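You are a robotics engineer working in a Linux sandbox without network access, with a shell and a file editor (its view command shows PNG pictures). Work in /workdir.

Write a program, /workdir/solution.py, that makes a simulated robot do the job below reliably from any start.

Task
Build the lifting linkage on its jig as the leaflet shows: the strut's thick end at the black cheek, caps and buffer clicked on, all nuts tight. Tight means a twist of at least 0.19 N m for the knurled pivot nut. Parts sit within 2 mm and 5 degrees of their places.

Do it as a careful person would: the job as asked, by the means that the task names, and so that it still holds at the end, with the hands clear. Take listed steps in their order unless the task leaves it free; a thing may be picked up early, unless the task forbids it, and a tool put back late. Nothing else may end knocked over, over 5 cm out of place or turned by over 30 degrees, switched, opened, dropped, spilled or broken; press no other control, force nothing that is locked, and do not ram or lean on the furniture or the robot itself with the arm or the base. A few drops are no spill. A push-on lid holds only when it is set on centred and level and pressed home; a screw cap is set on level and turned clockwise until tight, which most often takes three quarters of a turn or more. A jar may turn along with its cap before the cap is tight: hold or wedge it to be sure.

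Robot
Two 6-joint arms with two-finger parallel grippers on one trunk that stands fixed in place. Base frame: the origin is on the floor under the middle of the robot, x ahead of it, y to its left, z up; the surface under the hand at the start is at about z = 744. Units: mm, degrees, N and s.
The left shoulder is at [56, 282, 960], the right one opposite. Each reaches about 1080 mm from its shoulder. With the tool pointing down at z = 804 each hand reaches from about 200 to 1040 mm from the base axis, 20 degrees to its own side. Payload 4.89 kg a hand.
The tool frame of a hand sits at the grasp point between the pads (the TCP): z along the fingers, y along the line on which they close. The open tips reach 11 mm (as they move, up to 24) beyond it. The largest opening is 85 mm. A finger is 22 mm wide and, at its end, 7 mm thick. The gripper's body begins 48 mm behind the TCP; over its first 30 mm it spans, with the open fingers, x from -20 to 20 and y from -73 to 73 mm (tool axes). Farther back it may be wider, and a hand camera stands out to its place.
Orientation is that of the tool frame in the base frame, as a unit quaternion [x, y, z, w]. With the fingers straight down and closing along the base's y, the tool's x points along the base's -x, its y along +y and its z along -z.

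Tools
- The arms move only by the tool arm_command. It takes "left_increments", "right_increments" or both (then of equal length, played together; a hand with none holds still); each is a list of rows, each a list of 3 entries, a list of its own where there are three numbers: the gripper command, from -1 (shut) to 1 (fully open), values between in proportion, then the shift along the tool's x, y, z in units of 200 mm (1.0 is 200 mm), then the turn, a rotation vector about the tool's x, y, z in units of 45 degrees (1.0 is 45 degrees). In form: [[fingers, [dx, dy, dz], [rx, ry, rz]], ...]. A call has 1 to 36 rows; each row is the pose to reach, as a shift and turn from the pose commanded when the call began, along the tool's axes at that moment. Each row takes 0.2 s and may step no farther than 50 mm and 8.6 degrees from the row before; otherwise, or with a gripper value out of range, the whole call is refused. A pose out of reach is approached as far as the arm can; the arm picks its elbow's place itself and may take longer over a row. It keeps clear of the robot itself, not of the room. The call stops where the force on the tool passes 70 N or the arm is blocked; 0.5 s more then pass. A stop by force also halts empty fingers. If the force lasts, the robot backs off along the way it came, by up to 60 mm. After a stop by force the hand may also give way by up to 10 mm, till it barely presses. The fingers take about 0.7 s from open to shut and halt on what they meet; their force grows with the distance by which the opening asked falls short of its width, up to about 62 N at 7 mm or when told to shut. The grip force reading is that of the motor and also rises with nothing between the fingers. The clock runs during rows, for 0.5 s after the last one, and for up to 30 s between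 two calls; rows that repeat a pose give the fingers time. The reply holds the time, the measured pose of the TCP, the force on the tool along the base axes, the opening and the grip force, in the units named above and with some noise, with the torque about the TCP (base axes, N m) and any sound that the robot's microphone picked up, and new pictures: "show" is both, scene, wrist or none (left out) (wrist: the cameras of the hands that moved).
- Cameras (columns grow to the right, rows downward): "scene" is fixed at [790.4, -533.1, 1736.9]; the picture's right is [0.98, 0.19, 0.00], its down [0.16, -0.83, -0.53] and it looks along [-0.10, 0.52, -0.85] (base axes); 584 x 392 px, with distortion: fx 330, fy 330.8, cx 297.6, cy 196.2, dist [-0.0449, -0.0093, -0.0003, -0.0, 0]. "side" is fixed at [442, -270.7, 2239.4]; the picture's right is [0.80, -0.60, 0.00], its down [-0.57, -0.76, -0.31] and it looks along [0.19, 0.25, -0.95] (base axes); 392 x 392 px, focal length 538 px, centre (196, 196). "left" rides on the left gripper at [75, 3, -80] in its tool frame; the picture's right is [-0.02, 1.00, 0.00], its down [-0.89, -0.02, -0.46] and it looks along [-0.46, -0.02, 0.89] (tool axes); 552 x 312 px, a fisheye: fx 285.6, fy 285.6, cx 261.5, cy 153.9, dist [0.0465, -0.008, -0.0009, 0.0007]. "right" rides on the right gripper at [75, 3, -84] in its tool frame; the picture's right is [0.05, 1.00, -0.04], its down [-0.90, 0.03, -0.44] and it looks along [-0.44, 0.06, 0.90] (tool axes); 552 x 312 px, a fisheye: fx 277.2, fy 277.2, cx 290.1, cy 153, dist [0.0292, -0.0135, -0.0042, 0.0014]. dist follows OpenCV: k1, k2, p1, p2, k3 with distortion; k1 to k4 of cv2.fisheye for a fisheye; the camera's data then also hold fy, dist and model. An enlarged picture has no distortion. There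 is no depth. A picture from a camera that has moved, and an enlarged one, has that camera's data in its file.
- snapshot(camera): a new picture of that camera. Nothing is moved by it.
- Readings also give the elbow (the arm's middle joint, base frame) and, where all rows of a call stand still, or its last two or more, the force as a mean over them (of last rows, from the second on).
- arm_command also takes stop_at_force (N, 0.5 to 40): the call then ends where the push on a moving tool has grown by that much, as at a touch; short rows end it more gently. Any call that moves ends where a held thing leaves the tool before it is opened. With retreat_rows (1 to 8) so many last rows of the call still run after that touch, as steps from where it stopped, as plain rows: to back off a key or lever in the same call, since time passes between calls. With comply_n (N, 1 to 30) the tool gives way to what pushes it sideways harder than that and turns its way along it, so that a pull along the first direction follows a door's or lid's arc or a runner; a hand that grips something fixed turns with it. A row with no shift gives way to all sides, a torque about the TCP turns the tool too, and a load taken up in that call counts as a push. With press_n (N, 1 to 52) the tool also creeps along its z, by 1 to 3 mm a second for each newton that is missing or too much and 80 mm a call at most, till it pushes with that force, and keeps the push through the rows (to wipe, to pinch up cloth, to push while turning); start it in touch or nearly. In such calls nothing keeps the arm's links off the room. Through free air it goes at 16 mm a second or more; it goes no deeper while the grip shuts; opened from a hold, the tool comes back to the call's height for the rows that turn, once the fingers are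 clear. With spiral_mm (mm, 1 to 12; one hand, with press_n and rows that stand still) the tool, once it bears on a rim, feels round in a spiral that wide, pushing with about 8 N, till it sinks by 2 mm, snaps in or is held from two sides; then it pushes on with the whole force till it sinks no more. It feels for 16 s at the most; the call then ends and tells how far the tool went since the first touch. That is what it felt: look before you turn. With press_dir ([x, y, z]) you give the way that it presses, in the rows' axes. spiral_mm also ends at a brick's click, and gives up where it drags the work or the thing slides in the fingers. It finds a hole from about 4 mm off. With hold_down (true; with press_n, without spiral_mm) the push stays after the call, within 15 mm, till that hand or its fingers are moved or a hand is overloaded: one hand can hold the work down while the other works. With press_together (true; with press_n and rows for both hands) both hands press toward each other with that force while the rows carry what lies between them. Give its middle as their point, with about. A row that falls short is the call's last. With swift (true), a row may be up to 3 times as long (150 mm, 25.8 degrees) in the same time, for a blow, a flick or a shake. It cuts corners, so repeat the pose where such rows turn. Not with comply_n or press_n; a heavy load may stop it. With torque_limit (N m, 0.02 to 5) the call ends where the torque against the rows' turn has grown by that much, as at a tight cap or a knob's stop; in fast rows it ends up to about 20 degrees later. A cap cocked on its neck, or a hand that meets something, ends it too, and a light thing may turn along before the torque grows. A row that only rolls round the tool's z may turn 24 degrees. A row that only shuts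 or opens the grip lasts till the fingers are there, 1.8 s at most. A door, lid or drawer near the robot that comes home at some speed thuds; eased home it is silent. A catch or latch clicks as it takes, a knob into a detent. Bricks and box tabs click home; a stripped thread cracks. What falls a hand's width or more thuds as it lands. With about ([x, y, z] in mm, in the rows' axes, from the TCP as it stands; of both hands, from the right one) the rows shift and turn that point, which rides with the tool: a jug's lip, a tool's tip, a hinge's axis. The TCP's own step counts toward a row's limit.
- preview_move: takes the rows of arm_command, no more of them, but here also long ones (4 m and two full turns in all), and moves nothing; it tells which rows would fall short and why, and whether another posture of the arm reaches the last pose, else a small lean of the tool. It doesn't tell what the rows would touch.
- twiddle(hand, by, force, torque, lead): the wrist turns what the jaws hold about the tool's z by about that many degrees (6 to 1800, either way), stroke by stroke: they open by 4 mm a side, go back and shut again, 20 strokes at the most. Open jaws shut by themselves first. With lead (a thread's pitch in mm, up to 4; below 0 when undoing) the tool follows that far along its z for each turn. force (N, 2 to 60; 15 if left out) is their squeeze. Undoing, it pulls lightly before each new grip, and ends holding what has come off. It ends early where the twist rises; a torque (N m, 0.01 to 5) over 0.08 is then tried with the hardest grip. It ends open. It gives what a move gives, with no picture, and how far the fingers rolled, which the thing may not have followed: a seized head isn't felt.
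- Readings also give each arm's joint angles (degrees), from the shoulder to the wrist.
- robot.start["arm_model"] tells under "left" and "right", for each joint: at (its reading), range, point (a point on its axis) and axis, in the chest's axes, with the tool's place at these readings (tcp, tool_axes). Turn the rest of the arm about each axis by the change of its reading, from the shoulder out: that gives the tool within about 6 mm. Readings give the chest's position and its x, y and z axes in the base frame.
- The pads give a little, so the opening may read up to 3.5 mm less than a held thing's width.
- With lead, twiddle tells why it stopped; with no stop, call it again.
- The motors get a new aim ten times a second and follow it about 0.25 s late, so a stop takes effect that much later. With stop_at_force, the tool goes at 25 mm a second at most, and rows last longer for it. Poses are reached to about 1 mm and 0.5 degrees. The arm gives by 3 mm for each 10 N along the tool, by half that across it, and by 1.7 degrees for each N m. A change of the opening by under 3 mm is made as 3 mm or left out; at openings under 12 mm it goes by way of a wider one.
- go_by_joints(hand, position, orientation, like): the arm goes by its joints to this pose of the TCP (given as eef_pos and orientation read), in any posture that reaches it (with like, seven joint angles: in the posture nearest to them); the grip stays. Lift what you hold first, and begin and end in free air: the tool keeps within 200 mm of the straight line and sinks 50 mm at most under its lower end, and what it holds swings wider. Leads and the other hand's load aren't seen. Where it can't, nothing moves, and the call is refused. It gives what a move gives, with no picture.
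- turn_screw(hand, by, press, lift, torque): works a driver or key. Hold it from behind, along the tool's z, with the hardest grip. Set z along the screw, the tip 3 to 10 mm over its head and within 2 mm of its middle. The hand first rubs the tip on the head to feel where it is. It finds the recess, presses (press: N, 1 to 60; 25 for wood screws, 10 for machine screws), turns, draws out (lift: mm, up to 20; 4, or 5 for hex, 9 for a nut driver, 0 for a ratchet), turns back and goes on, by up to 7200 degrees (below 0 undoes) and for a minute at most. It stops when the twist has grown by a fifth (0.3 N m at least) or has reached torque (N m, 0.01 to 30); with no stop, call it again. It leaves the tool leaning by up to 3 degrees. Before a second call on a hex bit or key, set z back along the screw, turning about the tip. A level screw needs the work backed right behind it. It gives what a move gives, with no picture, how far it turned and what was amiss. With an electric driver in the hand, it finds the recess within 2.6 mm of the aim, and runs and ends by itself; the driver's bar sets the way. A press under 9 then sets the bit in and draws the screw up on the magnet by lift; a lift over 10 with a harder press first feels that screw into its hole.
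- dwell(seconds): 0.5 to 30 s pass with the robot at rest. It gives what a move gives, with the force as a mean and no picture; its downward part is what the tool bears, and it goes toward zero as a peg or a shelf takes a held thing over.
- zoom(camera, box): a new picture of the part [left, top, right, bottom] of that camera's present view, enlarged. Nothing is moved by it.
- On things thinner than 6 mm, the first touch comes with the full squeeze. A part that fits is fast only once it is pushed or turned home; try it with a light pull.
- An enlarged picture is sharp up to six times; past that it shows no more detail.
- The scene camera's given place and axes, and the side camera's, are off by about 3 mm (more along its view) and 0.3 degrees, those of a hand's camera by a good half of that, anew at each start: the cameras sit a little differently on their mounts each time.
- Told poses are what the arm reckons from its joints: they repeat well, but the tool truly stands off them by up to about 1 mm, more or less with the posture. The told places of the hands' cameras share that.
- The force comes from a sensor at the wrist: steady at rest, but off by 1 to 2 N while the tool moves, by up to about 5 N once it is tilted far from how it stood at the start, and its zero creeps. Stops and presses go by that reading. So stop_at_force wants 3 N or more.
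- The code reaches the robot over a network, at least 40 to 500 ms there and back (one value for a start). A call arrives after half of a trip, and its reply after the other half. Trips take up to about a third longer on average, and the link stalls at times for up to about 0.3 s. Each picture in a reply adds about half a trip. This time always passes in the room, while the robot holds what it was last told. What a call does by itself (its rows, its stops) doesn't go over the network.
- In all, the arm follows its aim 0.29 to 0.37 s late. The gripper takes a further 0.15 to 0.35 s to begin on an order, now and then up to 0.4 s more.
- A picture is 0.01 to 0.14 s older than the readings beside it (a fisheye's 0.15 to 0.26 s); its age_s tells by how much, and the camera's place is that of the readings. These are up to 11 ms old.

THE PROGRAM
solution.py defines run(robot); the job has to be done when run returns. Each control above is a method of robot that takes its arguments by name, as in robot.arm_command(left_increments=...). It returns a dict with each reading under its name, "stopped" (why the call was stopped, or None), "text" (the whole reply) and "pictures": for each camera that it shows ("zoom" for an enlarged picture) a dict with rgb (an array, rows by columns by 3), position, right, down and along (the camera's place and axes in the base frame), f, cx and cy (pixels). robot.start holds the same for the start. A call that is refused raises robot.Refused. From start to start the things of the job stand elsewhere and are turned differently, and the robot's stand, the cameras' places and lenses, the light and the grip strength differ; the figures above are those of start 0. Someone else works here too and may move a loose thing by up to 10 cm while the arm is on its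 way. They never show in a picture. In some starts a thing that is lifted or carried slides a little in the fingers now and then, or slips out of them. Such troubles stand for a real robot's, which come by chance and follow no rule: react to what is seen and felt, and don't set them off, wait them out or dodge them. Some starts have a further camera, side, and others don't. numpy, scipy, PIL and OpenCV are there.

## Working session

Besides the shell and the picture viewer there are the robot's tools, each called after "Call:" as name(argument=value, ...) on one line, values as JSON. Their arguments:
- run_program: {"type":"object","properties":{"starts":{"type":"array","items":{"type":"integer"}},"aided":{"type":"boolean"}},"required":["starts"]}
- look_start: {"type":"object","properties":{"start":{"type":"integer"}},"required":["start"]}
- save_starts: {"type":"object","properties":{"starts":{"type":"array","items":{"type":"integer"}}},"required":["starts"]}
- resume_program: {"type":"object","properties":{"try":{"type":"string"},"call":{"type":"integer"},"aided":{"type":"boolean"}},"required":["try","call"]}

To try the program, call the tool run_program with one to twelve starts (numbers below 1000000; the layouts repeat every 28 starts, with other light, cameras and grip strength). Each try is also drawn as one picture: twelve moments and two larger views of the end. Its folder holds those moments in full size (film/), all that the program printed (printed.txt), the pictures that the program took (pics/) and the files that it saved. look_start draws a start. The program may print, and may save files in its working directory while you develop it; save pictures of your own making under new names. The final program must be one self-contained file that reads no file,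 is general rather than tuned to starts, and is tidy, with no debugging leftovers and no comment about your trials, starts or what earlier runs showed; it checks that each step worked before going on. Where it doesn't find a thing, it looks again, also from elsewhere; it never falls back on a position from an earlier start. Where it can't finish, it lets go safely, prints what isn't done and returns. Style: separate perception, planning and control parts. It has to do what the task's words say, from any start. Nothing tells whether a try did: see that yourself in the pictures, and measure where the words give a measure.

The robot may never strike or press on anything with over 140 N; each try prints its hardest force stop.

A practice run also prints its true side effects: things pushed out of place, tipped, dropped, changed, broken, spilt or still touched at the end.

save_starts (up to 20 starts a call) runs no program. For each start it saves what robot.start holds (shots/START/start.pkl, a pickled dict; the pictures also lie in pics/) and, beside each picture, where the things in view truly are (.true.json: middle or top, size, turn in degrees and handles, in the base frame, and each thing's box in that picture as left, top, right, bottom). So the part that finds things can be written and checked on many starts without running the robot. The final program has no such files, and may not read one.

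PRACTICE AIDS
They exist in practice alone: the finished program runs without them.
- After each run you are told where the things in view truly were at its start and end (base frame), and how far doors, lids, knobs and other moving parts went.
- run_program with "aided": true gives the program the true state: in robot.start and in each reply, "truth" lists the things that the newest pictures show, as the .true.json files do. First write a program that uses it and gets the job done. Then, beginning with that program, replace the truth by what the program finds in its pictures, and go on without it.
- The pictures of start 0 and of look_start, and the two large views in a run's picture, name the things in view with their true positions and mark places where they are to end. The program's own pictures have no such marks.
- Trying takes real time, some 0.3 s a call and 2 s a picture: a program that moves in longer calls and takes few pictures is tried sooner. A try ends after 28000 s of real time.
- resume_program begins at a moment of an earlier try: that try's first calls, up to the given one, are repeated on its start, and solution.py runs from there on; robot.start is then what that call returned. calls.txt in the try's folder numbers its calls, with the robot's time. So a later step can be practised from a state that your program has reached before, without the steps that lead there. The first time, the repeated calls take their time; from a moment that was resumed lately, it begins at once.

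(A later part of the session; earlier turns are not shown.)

```bash
cd /workdir && cat dev/src/30_perception*
```

```text
# ======================================================================================
# Perception
# ======================================================================================

def sample(image, pixels):
    """Interpolated values at pixel places of shape (..., 2); zero outside the image."""
    flat = np.float32(pixels).reshape(-1, 2)
    padded = np.resize(flat, (len(flat) // 512 + 1, 512, 2))
    values = cv2.remap(image, padded, None, cv2.INTER_LINEAR)
    return values.reshape(-1, *image.shape[2:])[:len(flat)].reshape(pixels.shape[:-1] + image.shape[2:])


def gradients(image):
    smooth = cv2.GaussianBlur(np.float32(image), (0, 0), 0.9)
    return cv2.Sobel(smooth, -1, 1, 0) / 8, cv2.Sobel(smooth, -1, 0, 1) / 8


def doubled(normals):
    """Unit vectors at twice the angle, so that opposite directions count alike."""
    x, y = normals[..., 0], normals[..., 1]
    return np.stack([x * x - y * y, 2 * x * y], -1)


def thin_edges(gx, gy, faint):
    """The ridges of a colour gradient as doubled directions, of a length from 0 (faint) to 1."""
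    tensor = np.dstack([(gx * gx - gy * gy).mean(2), (2 * gx * gy).mean(2)])
    size, angle = cv2.cartToPolar(tensor[..., 0], tensor[..., 1])
    across = np.dstack([np.cos(angle / 2), np.sin(angle / 2)])
    here = np.float32(np.dstack(np.indices(size.shape)[::-1]))
    beside = [cv2.remap(size, here + s * across, None, cv2.INTER_LINEAR) for s in (-1, 1)]
    return np.float32(tensor * ((size >= np.maximum(*beside)) / (size + faint ** 2))[..., None])


def widened(edges, width):
    wide = cv2.GaussianBlur(edges, (0, 0), width) * np.float32(np.sqrt(2 * np.pi) * width)
    return wide / np.maximum(norm(wide, axis=2, keepdims=True), 1)


class View:
    """An enlarged picture from a hand's camera, with what is known of that hand."""

    def __init__(self, picture, camera, opening):
        self.camera = camera
        self.rgb = picture["rgb"]
        self.focal = picture["f"]
        self.middle = np.array([picture["cx"], picture["cy"]]) - 0.5
        self.tool = camera.told_pose(picture) @ inv(camera.told_mount)
        self.fingers = finger_solids(opening).at(self.tool)

    @property
    def pose(self):
        return self.tool @ self.camera.mount

    @cached_property
    def gradients(self):
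        return gradients(self.rgb)

    @cached_property
    def faint(self):
        """The gradient below which an edge is lost in the grain."""
        return max(2.0, 4 * float(np.median(np.sqrt((self.gradients[0][::4, ::4] ** 2).mean(2)))))

    @cached_property
    def edges(self):
        return thin_edges(*self.gradients, self.faint)

    @cached_property
    def uncovered(self):
        """1 where the picture shows the room and 0 where it shows the hand itself."""
        mask = np.ones(self.rgb.shape[:2], np.uint8)
        for pose, half, _ in self.fingers.prisms:
            corners = carry(pose, lattice(*[np.linspace(-h - 2, h + 2, 5) for h in half]))
            corners = corners[carry(inv(self.pose), corners)[:, 2] > 5]
            cv2.fillConvexPoly(mask, cv2.convexHull(np.int32(self.project(corners))), 0)
        return np.float32(cv2.erode(mask, np.ones((7, 7)), borderValue=0))

    def project(self, points, pose=None):
        pose = self.pose if pose is None else pose
        local = (points - place_of(pose)) @ pose[:3, :3]
        return local[..., :2] / np.maximum(local[..., 2:], 1) * self.focal + self.middle

    def contains(self, points):
        pixels = self.project(points)
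        return ((pixels > 4) & (pixels < np.array(self.rgb.shape[1::-1]) - 5)).all(-1)

    def colours(self, points):
        """The colours, as shares of white, at those of the points that the hand leaves in view."""
        pixels = self.project(points)
        return (sample(self.rgb, pixels) / self.camera.white)[sample(self.uncovered, pixels) > 0.9]

    def tinted(self, name):
        """1 where the picture has the hue of this colour, and else 0."""
        def tint(rgb):
            return (rgb - rgb.mean(-1, keepdims=True)) / (rgb.mean(-1, keepdims=True) + 0.04)

        seen, wanted = tint(cv2.blur(self.rgb, (3, 3)) / self.camera.white), tint(np.array(COLOURS[name][0]))
        along = seen @ wanted / norm(wanted)
        return np.float32((along > 0.55 * norm(wanted)) & (along > 0.9 * norm(seen, axis=2)))

    def pixels_per_mm(self, point):
        return self.focal / carry(inv(self.pose), point)[2]

    def edge_points(self, edges):
        """Where these edge samples lie as seen from here; outlines depend on the viewpoint."""
        aside = np.cross(edges[:, 3:6], edges[:, :3] - place_of(self.pose))
        return edges[:, :3] + edges[:, 6:] * aside / norm(aside, axis=1, keepdims=True)

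    def edge_normals(self, points, tangents):
        along = self.project(points + 0.1 * tangents) - self.project(points)
        return along[:, ::-1] * (-1, 1) / (norm(along, axis=1, keepdims=True) + 1e-12)

    def nearest_edges(self, pixels, normals, slack):
        """The way along each normal to the nearest clear edge, and a weight from 0 to 1 for it."""
        steps = np.arange(-int(2.5 * slack) - 2, int(2.5 * slack) + 3.0)
        path = pixels[:, None] + steps[:, None] * normals[:, None]
        gx, gy = (sample(image, path) for image in self.gradients)
        nx, ny = normals.T[..., None, None]
        strength = np.sqrt(((gx * nx + gy * ny) ** 2 - (gx * ny - gy * nx) ** 2).mean(2).clip(0))
        before, here, after = strength[:, :-2], strength[:, 1:-1], strength[:, 2:]
        peak = (here >= before) & (here > after)
        ways = steps[1:-1] + peak * (before - after) / np.minimum(before - 2 * here + after, -1e-6) / 2
        weights = peak * here ** 2 / (here ** 2 + self.faint ** 2) * np.exp(-(ways / slack) ** 2 / 2)
        best = np.arange(len(ways)), weights.argmax(1)
        return ways[best], weights[best]


class HandCamera:
    """A hand's camera: where it sits on the tool, and how it renders white."""

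    def __init__(self, picture, tool):
        self.lens = picture
        self.told_mount = inv(tool) @ self.told_pose(picture)
        self.mount = self.told_mount
        self.white = np.full(3, 230.0)

    @staticmethod
    def told_pose(picture):
        axes = np.column_stack([picture[name] for name in ("right", "down", "along")])
        return shift(*picture["position"]) @ turn(*turn_of(axes))

    def box_around(self, points):
        """The part of the fisheye's picture that holds these points of the tool frame."""
        local = carry(inv(self.mount), points)
        aside = norm(local[:, :2], axis=1, keepdims=True) + 1e-9
        angle = np.arctan2(aside, local[:, 2:])
        bent = angle * (1 + self.lens["dist"][0] * angle ** 2)
        middle = np.array([self.lens["cx"], self.lens["cy"]])
        size = np.array(self.lens["rgb"].shape[1::-1])
        limits = np.maximum(middle - 190, 0), np.minimum(middle + 190, size)
        pixels = np.clip(middle + self.lens["f"] * bent * local[:, :2] / aside, *limits)
        half = np.clip(np.ptp(pixels, axis=0) / 2 + 12, 50, size / 2)
        centre = np.clip((pixels.min(0) + pixels.max(0)) / 2, half, size - half)
        return [int(value) for value in (*(centre - half), *(centre + half))]


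@dataclass
class Fit:
    pose: np.ndarray
    support: float = 0.0            # share of the edges in view that the pictures bear out
    seen: int = 0                   # number of edge samples in view


def best_first(fits):
    return sorted(fits, key=lambda fit: -fit.support)


class Matcher:
    """Fits an edge model to views. What is hidden is settled at the pose first guessed."""

    def __init__(self, views, edges, guess, screens):
        self.guess = guess
        self.shown = []
        for view in views:
            points = view.edge_points(edges_at(guess, edges))
            clear = view.contains(points)
            clear[clear] = ~(screens + view.fingers).hide(points[clear], place_of(view.pose))
            if clear.sum() >= 12:
                self.shown.append((view, edges[clear], view.pixels_per_mm(points[clear].mean(0))))

    def scan(self, shifts, turns=np.zeros((1, 3)), blur=0.7):
        """How well the model matches for each turn and each shift of the guess."""
        scores = np.zeros((len(turns), len(shifts)))
        for view, edges, scale in self.shown:
            wide = widened(view.edges, max(1.0, blur * scale))
            for score, turned in zip(scores, turns):
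                some = edges_at(moved(self.guess, turned=turned), edges[::1 + len(edges) // 200])
                points = view.edge_points(some)
                wanted = doubled(view.edge_normals(points, some[:, 3:6]))
                score += (sample(wide, view.project(points + shifts[:, None])) * wanted).sum(2).clip(0).mean(1)
        return scores

    def refine(self, start, freedom, slacks=(1.2, 0.8, 0.5, 0.35, 0.25, 0.25), axes=np.eye(3)):
        """Draws the model on to the nearest edges, which are sought ever more narrowly.

        Freedom gives the spread that is expected along and about the three axes.
        """
        def posed(change):
            return moved(start, axes @ change[:3], axes @ change[3:])

        if not self.shown:
            return Fit(start)
        change, firmness = np.zeros(6), 1 / np.maximum(freedom, 1e-4) ** 2
        for slack in slacks:
            matrix, pull, weights = np.diag(firmness), -firmness * change, []
            poses = [posed(change + step) for step in np.vstack([np.zeros(6), 0.01 * np.eye(6)])]
            for view, edges, scale in self.shown:
                edges = edges_at(poses[0], edges)
                points = view.edge_points(edges)
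                normals = view.edge_normals(points, edges[:, 3:6])
                pixels = np.array([view.project(carry(p @ inv(poses[0]), points)) for p in poses])
                slopes = ((pixels[1:] - pixels[0]) * normals).sum(2) / 0.01
                spread = max(1.0, slack * scale)
                ways, weight = view.nearest_edges(pixels[0], normals, spread)
                matrix += (slopes * weight) @ slopes.T / (2 * spread) ** 2
                pull += (slopes * weight) @ ways / (2 * spread) ** 2
                weights.extend(weight)
            change = change + np.linalg.solve(matrix, pull)
        return Fit(posed(change), float(np.mean(weights)), len(weights))

    def search(self, shifts, freedom, axes=np.eye(3), turns=np.zeros((1, 3))):
        """The best fit that grows from the most promising shifts and turns, given along the axes."""
        shifts, turns = shifts @ axes.T, turns @ axes.T
        scores, fits = self.scan(shifts, turns), []
        for _ in range(3):
            row, column = np.unravel_index(scores.argmax(), scores.shape)
            fits.append(self.refine(moved(self.guess, shifts[column], turns[row]), freedom, axes=axes))
            scores[row, norm(shifts - shifts[column], axis=1) < 1.5] = -1
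        return max(fits, key=lambda fit: fit.support)


def identify(views, kind, guess, screens):
    """The best fit of a part that lies near this guess, whichever way it has fallen."""
    step, spin = (1.5, 0) if kind.is_round else (2.5, 4)

    def fitted(pose):
        for slacks in (step * np.array([1.2, 1, 0.8, 0.6, 0.5]), (0.7, 0.5, 0.35, 0.25, 0.25)):
            matcher = Matcher(views, kind.edges, pose, screens + kind.solids.at(pose))
            fit = matcher.refine(pose, (4, 4, 4, 15, 15, spin), slacks, pose[:3, :3])
            pose = fit.pose
        return fit

    def merit(fit):
        return fit.support * fit.seen / (fit.seen + 40)

    shifts, starts = step * level_shifts(4, range(-6, 7, 2)), []
    for tumble in kind.tumbles:
        pose = guess @ tumble
        scores = Matcher(views, kind.edges, pose, kind.solids.at(pose)).scan(shifts, blur=0.6 * step)[0]
        starts.append(Fit(moved(pose, shifts[scores.argmax()]), scores.max()))
    best = max((fitted(start.pose) for start in best_first(starts)[:8]), key=merit)
    for jolt in np.random.default_rng(0).normal(size=(10 if best.support > 0.3 else 0, 5)):
        wobble = turn(*jolt[3:] * 8 * np.minimum(1, 30 / np.ptp(kind.edges[:, 1::-1], axis=0)))
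        best = max(best, fitted(best.pose @ shift(*kind.middle) @ wobble @ shift(*jolt[:3] - kind.middle)),
                   key=merit)
    return best


def colours_agree(views, kind, pose):
    for name, points in kind.colours:
        seen = np.vstack([view.colours(carry(pose, points)) for view in views])
        if not len(seen):
            return False
        colour, (wanted, least, most) = np.median(seen, axis=0), COLOURS[name]
        lit = np.multiply(wanted, np.clip(colour @ wanted / norm(wanted) ** 2, least, most))
        if norm(colour - lit) > 0.04 + 0.07 * norm(lit) + 0.2 * np.ptp(lit):
            return False
    return True


def balance_white(camera, views, jig):
    """Takes the paper of the jig's labels as white."""
    labels = lattice(np.r_[-90:-33:2, 34:91:2], np.r_[-78:-65:2], [0])
    seen = np.vstack([view.colours(carry(jig, labels)) for view in views])
    camera.white = camera.white * np.percentile(seen, 75, axis=0)


def level_shifts(reach, heights=(0,)):
    steps = np.arange(-reach, reach + 0.1)
    return lattice(steps, steps, heights)


def calibrate(camera, views, jig, felt_height=None):
    """Corrects the camera's place on its hand from views of the jig; returns the jig's pose."""
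    sightings = []
    for view in views:
        matcher = Matcher([view], JIG_MARKS, jig, JIG_GUIDES.at(jig))
        fit = matcher.search(level_shifts(10, (-4, 0, 4)), (5, 5, 5, 0.5, 0.5, 0.5))
        if fit.support > 0.45:
            marks = matcher.shown[0][1][::3, :3]
            sightings.append((view, marks, view.project(carry(fit.pose, marks)), matcher.shown[0][2]))
    if len(sightings) < 3:
        return None

    def unpack(x):
        return (camera.told_mount @ shift(*x[:3]) @ turn(*x[3:6]),
                moved(jig, x[6:9], (0, 0, x[9])))

    def misses(x):
        mount, pose = unpack(x)
        errors = [((view.project(carry(pose, marks), view.tool @ mount) - pixels)
                   / (0.1 * scale * np.sqrt(len(marks)))).ravel()
                  for view, marks, pixels, scale in sightings]
        if felt_height is not None:
            errors.append([(pose[2, 3] - felt_height) / 0.1])
        return np.concatenate(errors + [x[:3] / 3, x[3:6] / 0.3])

    camera.mount, pose = unpack(least_squares(misses, np.zeros(10)).x)
    return pose
```

```bash
cd /workdir && cat dev/src/35_survey* dev/src/37_scene*
```

```text
class Survey:
    """Views from high up, laid over each other as maps of the bench with 1 mm cells."""

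    def __init__(self, views, corner=(300, -820), size=(840, 1640)):
        self.views, self.corner, self.size = views, np.array(corner, float), size
        self._edge_maps = {}

    def _flattened(self, view, image, height):
        """An image from this view as a map of the plane at this height, and where that map is valid."""
        cells = lattice((0, 100), (0, 100)) + place_of(view.pose)[:2] - self.corner
        pixels = view.project(np.c_[cells + self.corner, np.full(4, height)])
        warp = cv2.getPerspectiveTransform(np.float32(pixels), np.float32(cells))
        return [cv2.warpPerspective(layer, warp, self.size) for layer in (image, view.uncovered)]

    def edge_map(self, height):
        """The edges on which the views agree if they lie at this height."""
        height = round(height)
        if height not in self._edge_maps:
            total = np.zeros((*self.size[::-1], 2), np.float32)
            count = np.zeros(self.size[::-1], np.float32)
            for view in self.views:
                image, valid = self._flattened(view, view.rgb, height)
                x, y, width, depth = cv2.boundingRect(np.uint8(valid > 0.5))
                part = np.s_[y:y + depth + 1, x:x + width + 1]
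                total[part] += thin_edges(*gradients(image[part]), view.faint) * valid[part][..., None]
                count += valid
            self._edge_maps[height] = np.float16(total / np.maximum(count, 1)[..., None])
        return np.float32(self._edge_maps[height])

    def matches(self, edges, height, headings, cell, number):
        """The best places (x, y, heading) for a flat outline at this height, searched cell by cell."""
        found = widened(self.edge_map(height), max(1.2, 0.8 * cell))[::cell, ::cell]
        rows, columns = found.shape[:2]
        edges = edges[np.linspace(0, len(edges) - 1, min(len(edges), 110)).astype(int)]
        rim = int(norm(edges[:, :2], axis=1).max() / cell) + 2
        layers = [np.pad(found[..., k], rim) for k in range(2)]
        best, best_heading = np.zeros((2, rows, columns), np.float32)
        for angle in headings:
            turned = edges_at(turn(z=angle), edges)
            score = np.zeros_like(best)
            for (x, y), (a, b) in zip(np.int32(np.rint(turned[:, :2] / cell)) + rim,
                                      -doubled(turned[:, 3:5])):
                first, second = (layer[y:y + rows, x:x + columns] for layer in layers)
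                score += cv2.addWeighted(first, a, second, b, 0)
            best_heading[score > best] = angle
            best = np.maximum(best, score)
        peaks = np.argwhere((best == ndimage.maximum_filter(best, 7)) & (best > 0.15 * len(edges)))
        peaks = sorted(map(tuple, peaks), key=lambda peak: -best[peak])[:number]
        return [(*(self.corner + cell * np.array(peak[::-1])), best_heading[peak]) for peak in peaks]

    def find_jig(self, heights):
        edges = np.vstack([JIG_MARKS, JIG_RIM])
        fits = []
        for height in heights:
            for x, y, angle in self.matches(edges, height, np.arange(0, 180, 2.0), 5, 2):
                for way_round in (0, 180):
                    guess = shift(x, y, height) @ turn(z=angle + way_round)
                    fits.append(Matcher(self.views, edges, guess, Solids())
                                .refine(guess, (9, 9, 15, 0, 0, 3), (5, 4, 3, 3, 2, 2, 2)))
        best = max(fits, key=lambda fit: fit.support, default=None)
        return best.pose if best and best.support > 0.3 else None

    def fit(self, kind, guess, tilt=1.5):
        freedom = (4, 4, 2, 0, 0, 0) if kind.is_round else (4, 4, 3, tilt, tilt, 3)
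        matcher = Matcher(self.views, kind.edges, guess, kind.solids.at(guess))
        return matcher.refine(guess, freedom, (3, 2, 1.5, 1.2, 1.2))

    def find(self, kind, heights, tilt=1.5):
        """Fits of this kind of part lying about level with its frame at these heights, the best first."""
        flat = kind.edges[(abs(kind.edges[:, 2] - kind.face) < 3.5) & (abs(kind.edges[:, 5]) < 0.5)].copy()
        flat[:, :3] += flat[:, 6:] * np.cross(flat[:, 3:6], UP)
        cell = 1 if kind.is_round else 3
        headings = [0] if kind.is_round else np.arange(0, 360 if kind is STRUT else 180, 200 / kind.radius)
        fits = []
        for height in heights:
            for x, y, angle in self.matches(flat, height + kind.face, headings, cell, 12 + 8 * kind.count):
                for way_round in (0, 180) if len(kind.symmetries) == 1 else (0,):
                    guess = shift(x, y, height) @ turn(z=angle + way_round)
                    if colours_agree(self.views, kind, guess):
                        fits.append(self.fit(kind, guess, tilt))
        return best_first(fits)

    def find_by_hue(self, kind, heights):
        """Poses at which the views agree on a patch of this kind's colour, the clearest first."""
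        masks = [view.tinted(kind.colours[0][0]) for view in self.views]
        best, best_height = np.zeros((2, *self.size[::-1]), np.float32)
        for height in heights:
            total, count = 0.0, 0.5
            for view, mask in zip(self.views, masks):
                patches, valid = self._flattened(view, mask, height + kind.middle[2])
                total, count = total + patches * valid, count + valid
            score = cv2.GaussianBlur((total / count) ** 3, (0, 0), 0.7 * kind.radius)
            best_height[score > best] = height
            best = np.maximum(best, score)
        peaks = np.argwhere((best == ndimage.maximum_filter(best, 15)) & (best > 0.03))
        fits = [Fit(shift(*self.corner + (x, y), best_height[y, x]), best[y, x]) for y, x in peaks]
        return best_first(fits)

    def bare_bench(self, height, things):
        """A map of where the bench is bare. Its colour is the commonest one around the things."""
        total, count = 0.0, 1e-6
        for view in self.views:
            image, valid = self._flattened(view, view.rgb, height)
            weight = inland(valid > 0.9).clip(0, 60)[..., None]
            total, count = total + image / np.float32(view.camera.white) * weight, count + weight
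        shades = np.log(np.float32(cv2.medianBlur(np.uint8(np.clip(200 * total / count, 1, 255)), 7)))
        shades -= np.median(shades[self.covered_by(things, 40)], axis=0)
        light = shades.mean(2)
        alike = (norm(shades - light[..., None], axis=2) < 0.1) & (abs(light) < 0.4)
        patches = cv2.connectedComponents(np.uint8(opened(alike, 2)))[1]
        return ~opened(patches != np.bincount(patches[patches > 0]).argmax(), 3)

    def covered_by(self, points, margin):
        """A map of the convex patch that holds these points, with a margin."""
        patch = np.zeros(self.size[::-1], np.uint8)
        hull = cv2.convexHull(np.int32(points[:, :2] - self.corner))
        cv2.fillConvexPoly(patch, hull, 1)
        return cv2.polylines(patch, [hull], True, 1, 2 * margin + 1) > 0


def inland(mask):
    """How far each cell lies within the mask."""
    return cv2.distanceTransform(np.uint8(mask), cv2.DIST_L2, 3)


def opened(mask, radius):
    """The mask without what is too narrow for a disc of this radius."""
    disc = cv2.getStructuringElement(cv2.MORPH_ELLIPSE, (2 * radius + 1,) * 2)
    return cv2.morphologyEx(np.uint8(mask), cv2.MORPH_OPEN, disc) > 0
@dataclass(eq=False)
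class Part:
    kind: Kind
    pose: np.ndarray
    seat: Seat = None               # where it has been built in

    @property
    def solids(self):
        return self.kind.solids.at(self.pose)

    @property
    def points(self):
        return carry(self.pose, self.kind.skin)

    @property
    def middle(self):
        return carry(self.pose, self.kind.middle)

    @property
    def is_toppled(self):
        return self.kind.is_round and tilt_of(self.pose) > 40

    def is_over(self, pose):
        """Whether it would come into this pose by sinking straight down."""
        here = carry(self.pose, self.kind.footing)
        return not self.is_toppled and any(
            abs(here - carry(pose @ symmetry, self.kind.footing))[:, :2].max() < 2.5
            for symmetry in self.kind.symmetries)


class Scene:
    """What is known of the bench, the jig and the parts."""

    def __init__(self, jig, survey):
        self.jig = jig
        self.bench = jig[2, 3] - JIG_HEIGHT
        self.parts = []
        self.felt = Solids()
        self._take_in(survey)
        self.map_bench(survey)

    def map_bench(self, survey):
        """Maps the bare bench, and how high the things that are not parts may stand."""
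        rim = carry(self.jig, JIG_RIM[:, :3])
        bare = survey.bare_bench(self.bench, np.vstack([rim] + [part.points for part in self.parts]))
        top = survey.covered_by(np.argwhere(bare)[::50, ::-1] + survey.corner, 0)
        others = opened(top & ~bare, 3) & ~survey.covered_by(rim, 8)
        bulky = others.copy()
        for part in self.parts:
            under = survey.covered_by(part.points, 12)
            bulky &= ~under
            if not part.kind.rests[0]:
                bare |= under & others
                others &= ~under
        depth = inland(opened(bulky, 25))
        self.corner = survey.corner
        self.room = inland(bare)
        self.leeway = inland(top & (depth == 0)) - inland(~top) - depth     # from its edge and tall things
        self.relief = np.float32(np.where(depth > 0, np.minimum(80 + 2.5 * depth, 300),
                                          5 * opened(others, 5)))

    def _take_in(self, survey):
        """Adds the parts that the survey shows lying the right way up."""
        for kind in KINDS:
            for fit in survey.find(kind, self.bench + np.array(kind.rests)):
                part = Part(kind, fit.pose)
                if fit.support > kind.least_support and self.missing(kind) and self.is_new(part):
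                    self.parts.append(part)

    def is_new(self, part):
        """Whether this part would lie where nothing else is known to be."""
        inside = carry(part.pose, part.kind.footing - 2.5 * UP)
        return np.mean(self.solids().distance(inside) < 1) < 0.3 and all(
            norm((other.middle - part.middle) * (1, 1, 0.4)) > 12
            for other in self.loose() if abs(other.kind.radius - part.kind.radius) < 40)

    def misfit(self, part):
        """By how many mm this part would float in the air or be sunk into something."""
        gap = self.solids().distance(part.points).min()
        over_bench = part.points[:, 2].min() - self.bench
        stand = 22 if sample(self.relief, part.points[:, :2] - self.corner).any() else 0
        return max(-gap, -over_bench, min(gap, over_bench - stand), 0)

    def gone_from(self, survey, place):
        """The loose parts near this place that the survey does not show where they were."""
        fits = {part: survey.fit(part.kind, part.pose)
                for part in self.loose() if norm(part.middle - place) < 200}
        return [part for part, fit in fits.items() if fit.seen and fit.support < 0.8 * part.kind.least_support]

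    def suspects(self, survey, kind):
        """Poses near which a lost part of this kind may lie, the likeliest first."""
        heights = self.bench + np.arange(0, 56, 5 if kind.is_round else 10)
        if kind in (CAP, BUFFER, BUSH):
            fits = survey.find_by_hue(kind, heights)
        else:
            fits = [fit for fit in survey.find(kind, heights, 8) if self.is_new(Part(kind, fit.pose))]
            fits.sort(key=lambda fit: self.misfit(Part(kind, fit.pose)) / 60 - fit.support)
        known = [part for part in self.parts if part.kind is kind or {kind, part.kind} == {BUFFER, BUSH}]
        chosen = []
        for part in (Part(kind, fit.pose) for fit in fits):
            on_bench = sample(self.leeway, part.points[:, :2] - self.corner).min() > -min(kind.radius + 10, 40)
            if on_bench and all(norm((other.middle - part.middle)[:2]) > 14 for other in known + chosen):
                chosen.append(part)
        return [part.pose for part in chosen]

    def missing(self, kind):
        return kind.count - sum(part.kind is kind for part in self.parts)

    def is_filled(self, seat):
        return any(part.seat is seat for part in self.parts)

    def loose(self, kind=None):
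        return [part for part in self.parts if part.seat is None and kind in (None, part.kind)]

    def in_the_way_of(self, seat):
        """The loose parts that lie where this seat's part has to go."""
        space = seat.kind.solids.at(self.jig @ seat.pose)
        return [part for part in self.loose() if space.distance(part.points).min() < 6]

    def crowding(self, parts):
        """The two loose parts that lie closest to these, if they lie within a finger's width."""
        space = union(part.solids for part in parts)
        gaps = {part: space.distance(part.points).min() for part in self.loose() if part not in parts}
        return [part for part in sorted(gaps, key=gaps.get)[:2] if gaps[part] < 22]

    def solids(self, without=None):
        return JIG_SOLIDS.at(self.jig) + union(part.solids for part in self.parts if part is not without)

    def heights(self, without):
        """A map of how high over the bench things stand."""
        heights = np.zeros_like(self.relief)
        prisms = [carry(pose, lattice(*zip(-half, half))) for pose, half, _ in self.solids(without).prisms]
        for corners in sorted(prisms, key=lambda corners: corners[:, 2].max()):
            hull = cv2.convexHull(np.int32(corners[:, :2] - self.corner))
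            cv2.fillConvexPoly(heights, hull, corners[:, 2].max() - self.bench)
        return np.maximum(heights, self.relief)

    def free_room(self, without):
        """A map of how far the bench is bare around each place."""
        return np.minimum(self.room, inland(self.heights(without) == 0))

    def over_ground(self, points):
        """How far each point is above the bench or what else stands on it."""
        return points[:, 2] - self.bench - sample(self.relief, points[:, :2] - self.corner)

    def floor_under(self, points):
        """The height of the flat, bare surface that lies under all these points, if there is one."""
        if sample(self.room, points[:, :2] - self.corner).min() > 18:
            return self.bench
        on_jig = (abs(carry(inv(self.jig), points)[:, :2]) < (85, 68)).all()
        return self.jig[2, 3] if on_jig else None

    def assembly_edges(self, without=None):
        """The edges of the jig and of what is built on it, in the jig's frame."""
        return np.vstack([JIG_MARKS] + [edges_at(part.seat.pose, part.kind.edges)
                                        for part in self.parts if part.seat and part is not without])
```

```bash
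cd /workdir && cat dev/src/40_reach* dev/src/45_planner* dev/src/50_control*
```

```text
# ======================================================================================
# Planning
# ======================================================================================

def tool_pose(place, yaw=0.0, pitch=0.0):
    """Fingers down and the camera toward the robot; then turned upright, and about the closing axis."""
    return shift(*place) @ turn(z=yaw) @ POINTING_DOWN @ turn(y=pitch)


def lean_and_yaw(tool):
    """A tool's orientation as its lean from pointing down (x, y) and its turn about the upright."""
    lean = swing(-UP, tool[:3, 2])
    return np.r_[lean[:2], heading(turn(*-lean) @ tool @ POINTING_DOWN)]


def backed_off(tool, distance):
    """The tool moved as nearly upward as it can be while a part stays between its pads."""
    way = UP - tool[2, 1] * tool[:3, 1]
    return moved(tool, distance * way / norm(way))


def hovering(tool):
    """The pose from which the hand has its first close look at what it is to take."""
    return raised(backed_off(tool, 22), 43)


def between(start, end, share):
    """The tool pose at this share of a straight way that never winds the wrist round its back."""
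    first, last = (np.r_[place_of(pose), lean_and_yaw(pose)] for pose in (start, end))
    x, y, z, *lean, yaw = first + share * (last - first)
    return moved(tool_pose((x, y, z), yaw), turned=(*lean, 0))


def path_through(poses, stride):
    """Tool poses along straight lines, at most so many mm and 8 degrees apart."""
    path = []
    for start, end in zip(poses, poses[1:]):
        *lean, yaw = lean_and_yaw(end) - lean_and_yaw(start)
        count = max(norm(place_of(end) - place_of(start)) / stride, (norm(lean) + abs(yaw)) / 8, 1)
        path += [between(start, end, share) for share in np.linspace(0, 1, int(np.ceil(count)) + 1)[1:]]
    return path


class Reach:
    """What one arm can reach with its elbow up and its wrist unwound."""

    def __init__(self, start, side):
        model = start["arm_model"][side]
        chest = shift(*start["chest position"])
        chest[:3, :3] = np.transpose(start["chest axes"])
        self.base, shoulder, _, elbow, forearm_end, wrist, flange = carry(chest, model["point"])
        across = chest[:3, :3] @ model["axis"][1]
        down = chest[:3, :3] @ model["axis"][6]
        self.length = sum(norm(np.cross(link, across))
                          for link in (elbow - shoulder, forearm_end - elbow))
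        self.offset = (wrist - self.base) @ across
        self.neck = norm(np.cross(flange - wrist, down))
        self.hand = abs((carry(chest, model["tcp"]) - wrist) @ down)

    def viewpoints(self, mount, point, distance, yaw, most_pitch=0):
        """Tool poses within reach whose camera looks at this point from so far, the most upright first."""
        tools = [tool_pose((0, 0, 0), yaw, pitch) for pitch in range(most_pitch, -40, -3)]
        tools = [moved(tool, point - carry(tool @ mount, (0, 0, distance))) for tool in tools]
        return [tool for tool in tools if self.spare(tool) > 15]

    def drawn_in(self, tool):
        """This pose, brought as much nearer to the shoulder as it takes to reach it."""
        inward = (self.base - place_of(tool)) * (1, 1, 0)
        nearer = (moved(tool, distance * inward / norm(inward)) for distance in range(0, 150, 2))
        return next((pose for pose in nearer if self.spare(pose) > 1), tool)

    def spare(self, tool):
        """How much farther the arm could stretch at this pose; below zero if it is not to be had."""
        centre = place_of(tool) - self.hand * tool[:3, 2] - self.base
        distance = norm(centre[:2])
        if distance < 300:
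            return -1.0
        bearing = np.arctan2(centre[1], centre[0]) - np.arcsin(self.offset / distance)
        forward = np.array([np.cos(bearing), np.sin(bearing), 0])
        neck = np.cross(tool[:3, 2], np.cross(UP, forward))
        yaw = lean_and_yaw(tool)[2]
        if abs(yaw) > 135 or abs(yaw - np.degrees(bearing)) > 155 or norm(neck) < 0.5:
            return -1.0
        wrist = centre - self.neck * neck / norm(neck)
        return self.length - np.hypot(wrist @ forward, wrist[2])
@dataclass
class Leg:
    """One carry: a hand takes a part by a grasp and brings it to its seat or to a stop on the way."""
    part: Part
    side: str
    grasp: Grasp
    taken_as: np.ndarray            # the symmetry under which the part is taken
    goal: np.ndarray                # the pose to which the part, taken so, is brought
    is_last: bool
    cost: float


class Planner:
    """Chooses hands, grasps, stops and ways that are within reach and clear of other things."""

    STOP_COST = 12.0

    def __init__(self, scene, reaches):
        self.scene, self.reaches = scene, reaches

    def _hold_cost(self, side, tool, grasp, others, most_lean):
        lean = np.degrees(np.arccos(np.clip(-tool[2, 2], -1, 1)))
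        if lean > most_lean or tool[0, 0] > 0.7:
            return np.inf
        spare = self.reaches[side].spare(hovering(tool))
        if spare < 5:
            return np.inf
        points = carry(tool, grasp.points)
        gaps = others.distance(np.vstack([points, points + 5 * UP, points + 14 * UP]))
        if gaps.min() < 0.4 or self.scene.over_ground(points).min() < -1:
            return np.inf
        beside = gaps[len(points):]
        return (lean / 8 + (lean / 14) ** 2 + 1.5 * (1 + tool[0, 0]) ** 2 + 40 / spare + grasp.cost / 2
                + 12 * np.exp(-beside.min() / 1.5) + 0.05 * np.exp(-beside / 6).sum())

    def _costs(self, part, pose, most_lean=52.0):
        """For each hand, grasp and symmetry, the cost of holding the part at this pose."""
        kind = part.kind
        others = (self.scene.solids(without=part) + self.scene.felt).near(place_of(pose), 130)
        return np.array([[self._hold_cost(side, pose @ symmetry @ grasp.tool, grasp, others, most_lean)
                          for symmetry in kind.symmetries]
                         for side, grasp in product(self.reaches, kind.grasps)])

    def _stops(self, part, toward, on_jig):
        """Poses in which the part can be set down: some between the arms, some on its way to a point."""
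        scene, kind = self.scene, part.kind
        others, stops = scene.solids(without=part), []
        headings = [0] if kind.is_round else [heading(part.pose), heading(scene.jig), heading(scene.jig) + 90]
        places = carry(scene.jig, lattice(np.r_[-600:601:20], np.r_[-320:161:20], [0]))
        shared = np.array([min(toward[0], 700), 0, toward[2]])
        for aim, angle in product((shared, (place_of(part.pose) + toward) / 2), headings):
            chosen = []
            for x, y, _ in places[norm((places - aim) * (1, 1.5, 0), axis=1).argsort()]:
                if len(chosen) * len(headings) >= 5:
                    break
                pose = shift(x, y, -kind.skin[:, 2].min()) @ turn(z=angle)
                floor = scene.floor_under(carry(pose, kind.footing))
                taken = any(norm(place_of(other)[:2] - (x, y)) < 50 for other in chosen)
                if taken or floor is None or floor > scene.bench and not on_jig:
                    continue
                points = carry(raised(pose, floor), kind.skin)
                points[:, 2] = points[:, 2].clip(floor + 9)
                if others.distance(points).min() > 8 and scene.over_ground(points).min() > 0:
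                    chosen.append(raised(pose, floor))
            stops += chosen
        rolls = range(0, 180, 10) if kind is STRUT else [0]
        return [stop @ turn(x=roll) for stop, roll in product(stops, rolls)]

    def next_leg(self, part, goal):
        """The first carry of the cheapest way to the goal; without a goal, to the bare bench."""
        kind = part.kind
        if part.is_toppled:
            return self._righting_leg(part)
        here = self._costs(part, part.pose)
        ends, there = [], []
        if goal is not None:
            ends, there = [goal], [self._costs(part, goal, 25.0 if kind is NUT else 52.0)]
        if not there or (here.min(1) + there[0].min(1)).min() > here.min() + there[0].min() + self.STOP_COST:
            stops = self._stops(part, place_of(part.pose if goal is None else goal), goal is not None)
            ends += stops
            there += [self._costs(part, stop) for stop in stops]
        if not ends:
            return None
        holding = np.min(there, axis=2)
        onward = np.zeros(len(ends))
        if goal is not None:
            onward[1:] = np.inf
            for _ in range(3):
                to_go = (holding + onward[:, None]).min(0)
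                onward[1:] = (holding[1:] + to_go).min(1) + self.STOP_COST
        totals = here.min(1) + holding + onward[:, None]
        end, hold = np.unravel_index(totals.argmin(), totals.shape)
        if np.isinf(totals[end, hold]):
            return None
        side, grasp = list(product(self.reaches, kind.grasps))[hold]
        return Leg(part, side, grasp, kind.symmetries[here[hold].argmin()],
                   ends[end] @ kind.symmetries[there[end][hold].argmin()],
                   goal is not None and end == 0, totals[end, hold])

    def best_leg(self, parts, goal=None):
        """The next carry of the one among these parts that is easiest to bring to the goal."""
        legs = filter(None, (self.next_leg(part, goal) for part in parts))
        return min(legs, key=lambda leg: leg.cost + norm(place_of(leg.goal) - leg.part.middle) / 120,
                   default=None)

    def _toppled_grasps(self, part):
        """Grasps of a round part that lies on its side or its head: across it, or by its two ends."""
        kind, width, axis = part.kind, part.kind.grasps[0].width, part.pose[:3, 2]
        waist = lattice([0], [0], np.arange(0, 26, 0.5))
        waist = waist[abs(kind.solids.distance(waist + (width / 2, 0, 0))) < 0.2]
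        yaws = np.degrees(np.arctan2(axis[1], axis[0])) + np.arange(0, 360, 20 if axis[2] < -0.99 else 180)
        foot, fingers = shift(*part.middle[:2], part.points[:, 2].min()), finger_points(width + 2)
        slack = 7 + (2 * kind.radius - width if axis[2] < -0.5 else 0)
        for yaw, pitch, aside, height in product(yaws, range(-36, 55, 9), range(-9, 10, 3), (1.5, 5, 11)):
            tool = (inv(part.pose) @ foot @ turn(z=yaw)
                    @ tool_pose((aside, 0, height + 11 * abs(np.sin(np.radians(pitch)))), 0, pitch)
                    @ shift(z=-tip_reach(width)))
            x, _, z = carry(inv(tool), waist).T
            covered = np.sum((abs(x) < 10.5) & (z < tip_reach(width) - 0.5)) / 2
            if covered >= 3 and kind.solids.distance(carry(tool, fingers)).min() > 0.9:
                yield Grasp(tool, width, 60 / covered, slack)
        length, (x, y, _) = kind.edges[:, 2].max(), part.pose[2, :3]
        for depth in (4, -width / 6):
            yield from grasps((0, 0, length / 2), length, -99, (-90, 90), (0, 20), depth, 20 - depth,
                              turn(z=np.degrees(np.arctan2(y, x))) @ turn(y=90))

    def _open_spots(self, part):
        """Three places on the bench with much room around them, not too far from this part."""
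        scene, spots = self.scene, []
        places = lattice(np.r_[480:821:20], np.r_[-640:641:20], [scene.bench])
        merit = (sample(scene.free_room(part), places[:, :2] - scene.corner).clip(0, 90)
                 - norm(places - part.middle, axis=1) / 12)
        for _ in range(3):
            spots.append(places[merit.argmax()])
            merit[norm(places - spots[-1], axis=1) < 50] = -np.inf
        return spots

    def _righting_leg(self, part):
        """A carry that turns a part from its head on to its side, or from its side on to its foot."""
        scene, best = self.scene, None
        wanted, leeway = (0, 8) if tilt_of(part.pose) < 135 else (90, 3)
        others, plain = scene.solids(without=part) + scene.felt, part.kind.grasps[0]
        spots, holds = self._open_spots(part), list(self._toppled_grasps(part))

        def cost_of(side, tool, grasp):
            return self._hold_cost(side, tool, grasp, others.near(place_of(tool), 130), 55)

        for side in self.reaches:
            ends = []
            for pitch in (-38, -30, -20, 0, 20, 30, 38, 46, 54):
                tools = [tool_pose(spot, yaw, pitch) for spot in spots for yaw in range(-90, 91, 30)]
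                tools = [raised(tool, scene.bench + 1 - carry(tool, plain.points)[:, 2].min())
                         for tool in tools]
                ends.append(min(((cost_of(side, tool, plain), tool) for tool in tools), key=itemgetter(0)))
            for grasp in holds:
                taking = cost_of(side, part.pose @ grasp.tool, grasp)
                for setting, tool in ends if np.isfinite(taking) else ():
                    goal = tool @ inv(grasp.tool)
                    fall = carry(goal, part.kind.skin)[:, 2].min() - scene.bench
                    cost = (taking + setting + self.STOP_COST + max(fall, 0) ** 2 / 4
                            + ((tilt_of(goal) - wanted) / leeway) ** 2)
                    if cost < (best.cost if best else np.inf):
                        best = Leg(part, side, grasp, np.eye(4), raised(goal, max(-fall, 0)), False, cost)
        return best

    def push(self, part, point, opening):
        """The hand and the tool pose with which to bear down on this point of a part."""
        others = self.scene.solids(without=part).near(point, 130)
        options = product(self.reaches, grasps(point, opening, point[2], range(0, 360, 15), (0, 8, 16), 0))
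        cost, side, grasp = min(((self._hold_cost(side, raised(grasp.tool, 1), grasp, others, 90), side, grasp)
                                 for side, grasp in options), key=itemgetter(0))
        return (side, grasp.tool) if np.isfinite(cost) else None

    def stroke(self, side, part, pose, grasp):
        """The angles between which a hand can turn a nut that it holds at this pose."""
        others = self.scene.solids(without=part).near(place_of(pose), 130)

        def farthest(way):
            for angle in range(5, 180, 5):
                tool = pose @ turn(z=way * angle) @ grasp.tool
                if tool[0, 0] > 0.35 or np.isinf(self._hold_cost(side, tool, grasp, others, 90)):
                    break
            return way * (angle - 5)

        first, last = farthest(1), farthest(-1)
        excess = max(first - last - 176, 0) / 2
        return first - excess, last + excess

    def way_out(self, part, tool, grasp):
        """The level shift after which the held part can rise without catching on another thing."""
        others = self.scene.solids(without=part).near(place_of(part.pose), part.kind.radius + 60)
        points = np.vstack([part.points, carry(tool, finger_points(grasp.width))]) + 1.5 * UP
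        allowed = others.distance(points).clip(None, 2.5) - 0.7

        def overlap(slide):
            steps = [slide / 2] + [slide + height * UP for height in range(0, 41, 4)]
            return max((allowed - others.distance(points + step)).max() for step in steps)

        slides = [np.zeros(3)] + [carry(turn(z=angle), (length, 0, 0))
                                  for length in (6, 12, 20, 30, 45) for angle in range(0, 360, 20)]
        if overlap(slides[0]) <= 0:
            return slides[0]
        return min(slides, key=lambda slide: max(overlap(slide), 0) + norm(slide) / 40)

    def route(self, side, start, end):
        """Corners of a way for an empty hand, above all parts and round taller things."""
        points = finger_points(50)[::3]
        hang = max(pose[2, 3] - carry(pose, points)[:, 2].min() for pose in (start, end))
        level = self.scene.jig[2, 3] + 70 + hang
        above = [raised(pose, max(0.0, level - pose[2, 3])) for pose in (start, end)]

        def fault(corners):
            path = path_through(corners, 30)
            return (sum(self.scene.over_ground(carry(pose, points)).min() < 10 for pose in path)
                    + sum(self.reaches[side].spare(pose) < 0 for pose in path))

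        options = [above]
        for back in (40, 80, 140, 200) if fault(above) else ():
            options.append([above[0], *(moved(pose, (-back, 0, 0)) for pose in above), above[1]])
        return [*min(options, key=fault), end]

    def _bends(self, side, start, end, toll):
        """The tool poses at the bends of the cheapest way over this map of costs."""
        ends = np.array([place_of(start), place_of(end)])
        spans = [np.arange(low - 120, high + 121, 35) for low, high in np.sort(ends[:, :2], axis=0).T]
        middle = raised(between(start, end, 0.5), 40)
        places = [place for place in lattice(*spans, [middle[2, 3]])
                  if self.reaches[side].spare(moved(middle, place - place_of(middle))) > 25]
        nodes = np.vstack([ends, *places])[:, :2] - self.scene.corner
        nodes = nodes[(np.arange(len(nodes)) < 2) | (sample(self.scene.room, nodes) > 10)]
        ways = nodes - nodes[:, None]
        costs = sum(sample(toll, nodes[:, None] + share * ways) for share in np.arange(0.5, 32) / 32)
        before = dijkstra(costs * norm(ways, axis=2) + 100, indices=1, return_predecessors=True)[1]
        chain = [0]
        while before[chain[-1]] >= 0:
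            chain.append(before[chain[-1]])
        gone = np.cumsum(norm(np.diff(nodes[chain], axis=0), axis=1))
        bends = [between(start, end, length / gone[-1]) for length in gone[:-1]]
        for bend, node in zip(bends, chain[1:]):
            bend[:2, 3] = nodes[node] + self.scene.corner
        return bends

    def carrying_route(self, side, start, end, part, hold):
        """A way to above the end that keeps the held part low, and off other things as far as it can."""
        scene, kind = self.scene, part.kind
        heights = scene.heights(part)
        toll = (1 + 3 * np.exp(-scene.free_room(part) / 20) + 40 * np.exp(-scene.leeway.clip(0) / 35)
                + cv2.GaussianBlur(heights, (0, 0), 8 + kind.radius / 8) / 6)
        bends = self._bends(side, start, end, toll) if kind.radius < 100 else []
        path = [start, start, *path_through([start, *bends, end], 22)]
        clear = np.maximum(cv2.dilate(heights, np.ones((21, 21))) + 10 + kind.radius / 12, 31)
        points = np.vstack([finger_points(50)[::2], carry(hold, kind.skin)])
        levels = []
        for pose in path:
            x, y, z = carry(pose, points).T
            levels.append(pose[2, 3] + (sample(clear, np.c_[x, y] - scene.corner) + scene.bench - z).max())
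        levels[-1] = max(levels[-1], end[2, 3])
        levels = ndimage.grey_dilation(levels, structure=[-36, -18, 0, 0, 0, -18, -36])
        return [raised(pose, level - pose[2, 3]) for pose, level in zip(path, levels)]
# ======================================================================================
# Control
# ======================================================================================

class Trouble(Exception):
    """A step did not go as planned."""


class Hand:
    """One arm with its gripper and its camera."""

    def __init__(self, robot, side):
        self.robot, self.side = robot, side
        self.sign = 1 if side == "left" else -1
        self.reach = Reach(robot.start, side)
        self.reply = robot.snapshot(camera=side) | robot.start
        self.camera = HandCamera(self.reply["pictures"][side], self.pose)
        self.asked_opening = FULL_OPENING
        self.heard_snap = False

    def _reading(self, name):
        return self.reply[f"{self.side}_{name}"]

    @property
    def pose(self):
        pose = shift(*self._reading("eef_pos"))
        pose[:3, :3] = Rotation.from_quat(self._reading("orientation")).as_matrix()
        return pose

    @property
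    def opening(self):
        return float(self._reading("opening"))

    def twist_about(self, point):
        """The torque on the tool, in N m, about the upright through this point."""
        lever = (place_of(self.pose) - point) / 1000
        return (self._reading("wrist_torque") + np.cross(lever, self._reading("contact_force")))[2]

    def play(self, poses, origin=None, **options):
        """Plays these poses as rows from the present pose; returns why the call stopped, if it did."""
        fingers = float(np.clip(2 * self.asked_opening / FULL_OPENING - 1, -1, 1))
        steps = [inv(self.pose if origin is None else origin) @ pose for pose in poses]
        rows = [[fingers, (place_of(s) / 200).round(7).tolist(), (turn_of(s) / 45).round(7).tolist()]
                for s in steps]
        try:
            self.reply = self.robot.arm_command(**{f"{self.side}_increments": rows}, **options)
        except self.robot.Refused as refusal:
            raise Trouble(f"the {self.side} arm refused to move ({refusal})") from refusal
        self.heard_snap |= "snap" in self.reply["text"].partition("heard:")[2].partition("\n")[0]
        return self.reply["stopped"]

    def move(self, *goals, stride=42.0, rest=0, **options):
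        """Goes through the goals by straight lines, so many mm a row, and rests for some rows."""
        path = [self.reach.drawn_in(pose) for pose in path_through((self.pose, *goals), stride)]
        path += path[-1:] * rest
        for rows in np.array_split(path, -(-len(path) // 36)):
            stopped = self.play(rows, **options)
            if stopped:
                return stopped
            if not options and norm(place_of(self.pose) - place_of(rows[-1])) > 6:
                return "fell short"
        return None

    def go(self, *goals, stride=42.0):
        """A move through free air."""
        stopped = self.move(*goals, stride=stride, rest=2)
        if stopped == "fell short" and norm(place_of(self.pose) - place_of(goals[-1])) < 30:
            stopped = self.move(goals[-1], rest=2)
        if stopped:
            raise Trouble(f"the {self.side} arm was stopped ({stopped})")

    def settle(self, goal):
        """Goes to a pose nearby, as exactly as the arm can."""
        for _ in range(3):
            self.go(goal, stride=15)
            if norm((place_of(self.pose) - place_of(goal))[:2]) < 0.35:
                break

    def feel(self, goal, force):
        """Goes slowly toward the goal; tells whether it met something."""
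        return bool(self.move(goal, stride=4, stop_at_force=force))

    def press(self, force, rows=4, **options):
        """Bears straight down with this force."""
        self.play([self.pose] * rows, press_n=force, press_dir=(-self.pose[2, :3]).tolist(), **options)

    def push_home(self, force, height):
        """Presses till the tool is down at this height or sinks no more, and eases off again."""
        for _ in range(4):
            before = self.pose[2, 3]
            self.press(force, 6 + int(min(max(before - height, 0), 20) / 2))
            if self.pose[2, 3] < height + 0.5 or self.pose[2, 3] > before - 0.3:
                break
        self.press(2)

    def set_fingers(self, opening):
        self.asked_opening = opening
        self.play([self.pose] * 2)

    def look(self, points):
        """An enlarged picture of these points of the base frame."""
        area = self.camera.box_around(carry(inv(self.pose), points))
        picture = self.robot.zoom(camera=self.side, box=area)["pictures"]["zoom"]
        return View(picture, self.camera, self.opening)

    def look_ahead(self):
        """A picture of all that lies before the camera."""
        rays = [(-62, 0, 100), (62, 0, 100), (0, -70, 100), (0, 70, 100)]
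        return self.look(carry(self.pose @ self.camera.mount, rays))

    def look_over(self, points):
        """Pictures of those of the points that are in view; a long thing is taken in halves."""
        local = carry(inv(self.pose @ self.camera.mount), points)
        points = points[(abs(local[:, :2]) < local[:, 2:] * (0.7, 0.62)).all(1)]
        if len(points) < 4:
            return []
        along = carry(inv(self.pose), points)[:, 0]
        if np.ptp(along) < 190:
            return [self.look(points)]
        return [self.look(points[abs(along - end) < 110]) for end in (along.min(), along.max())]
```

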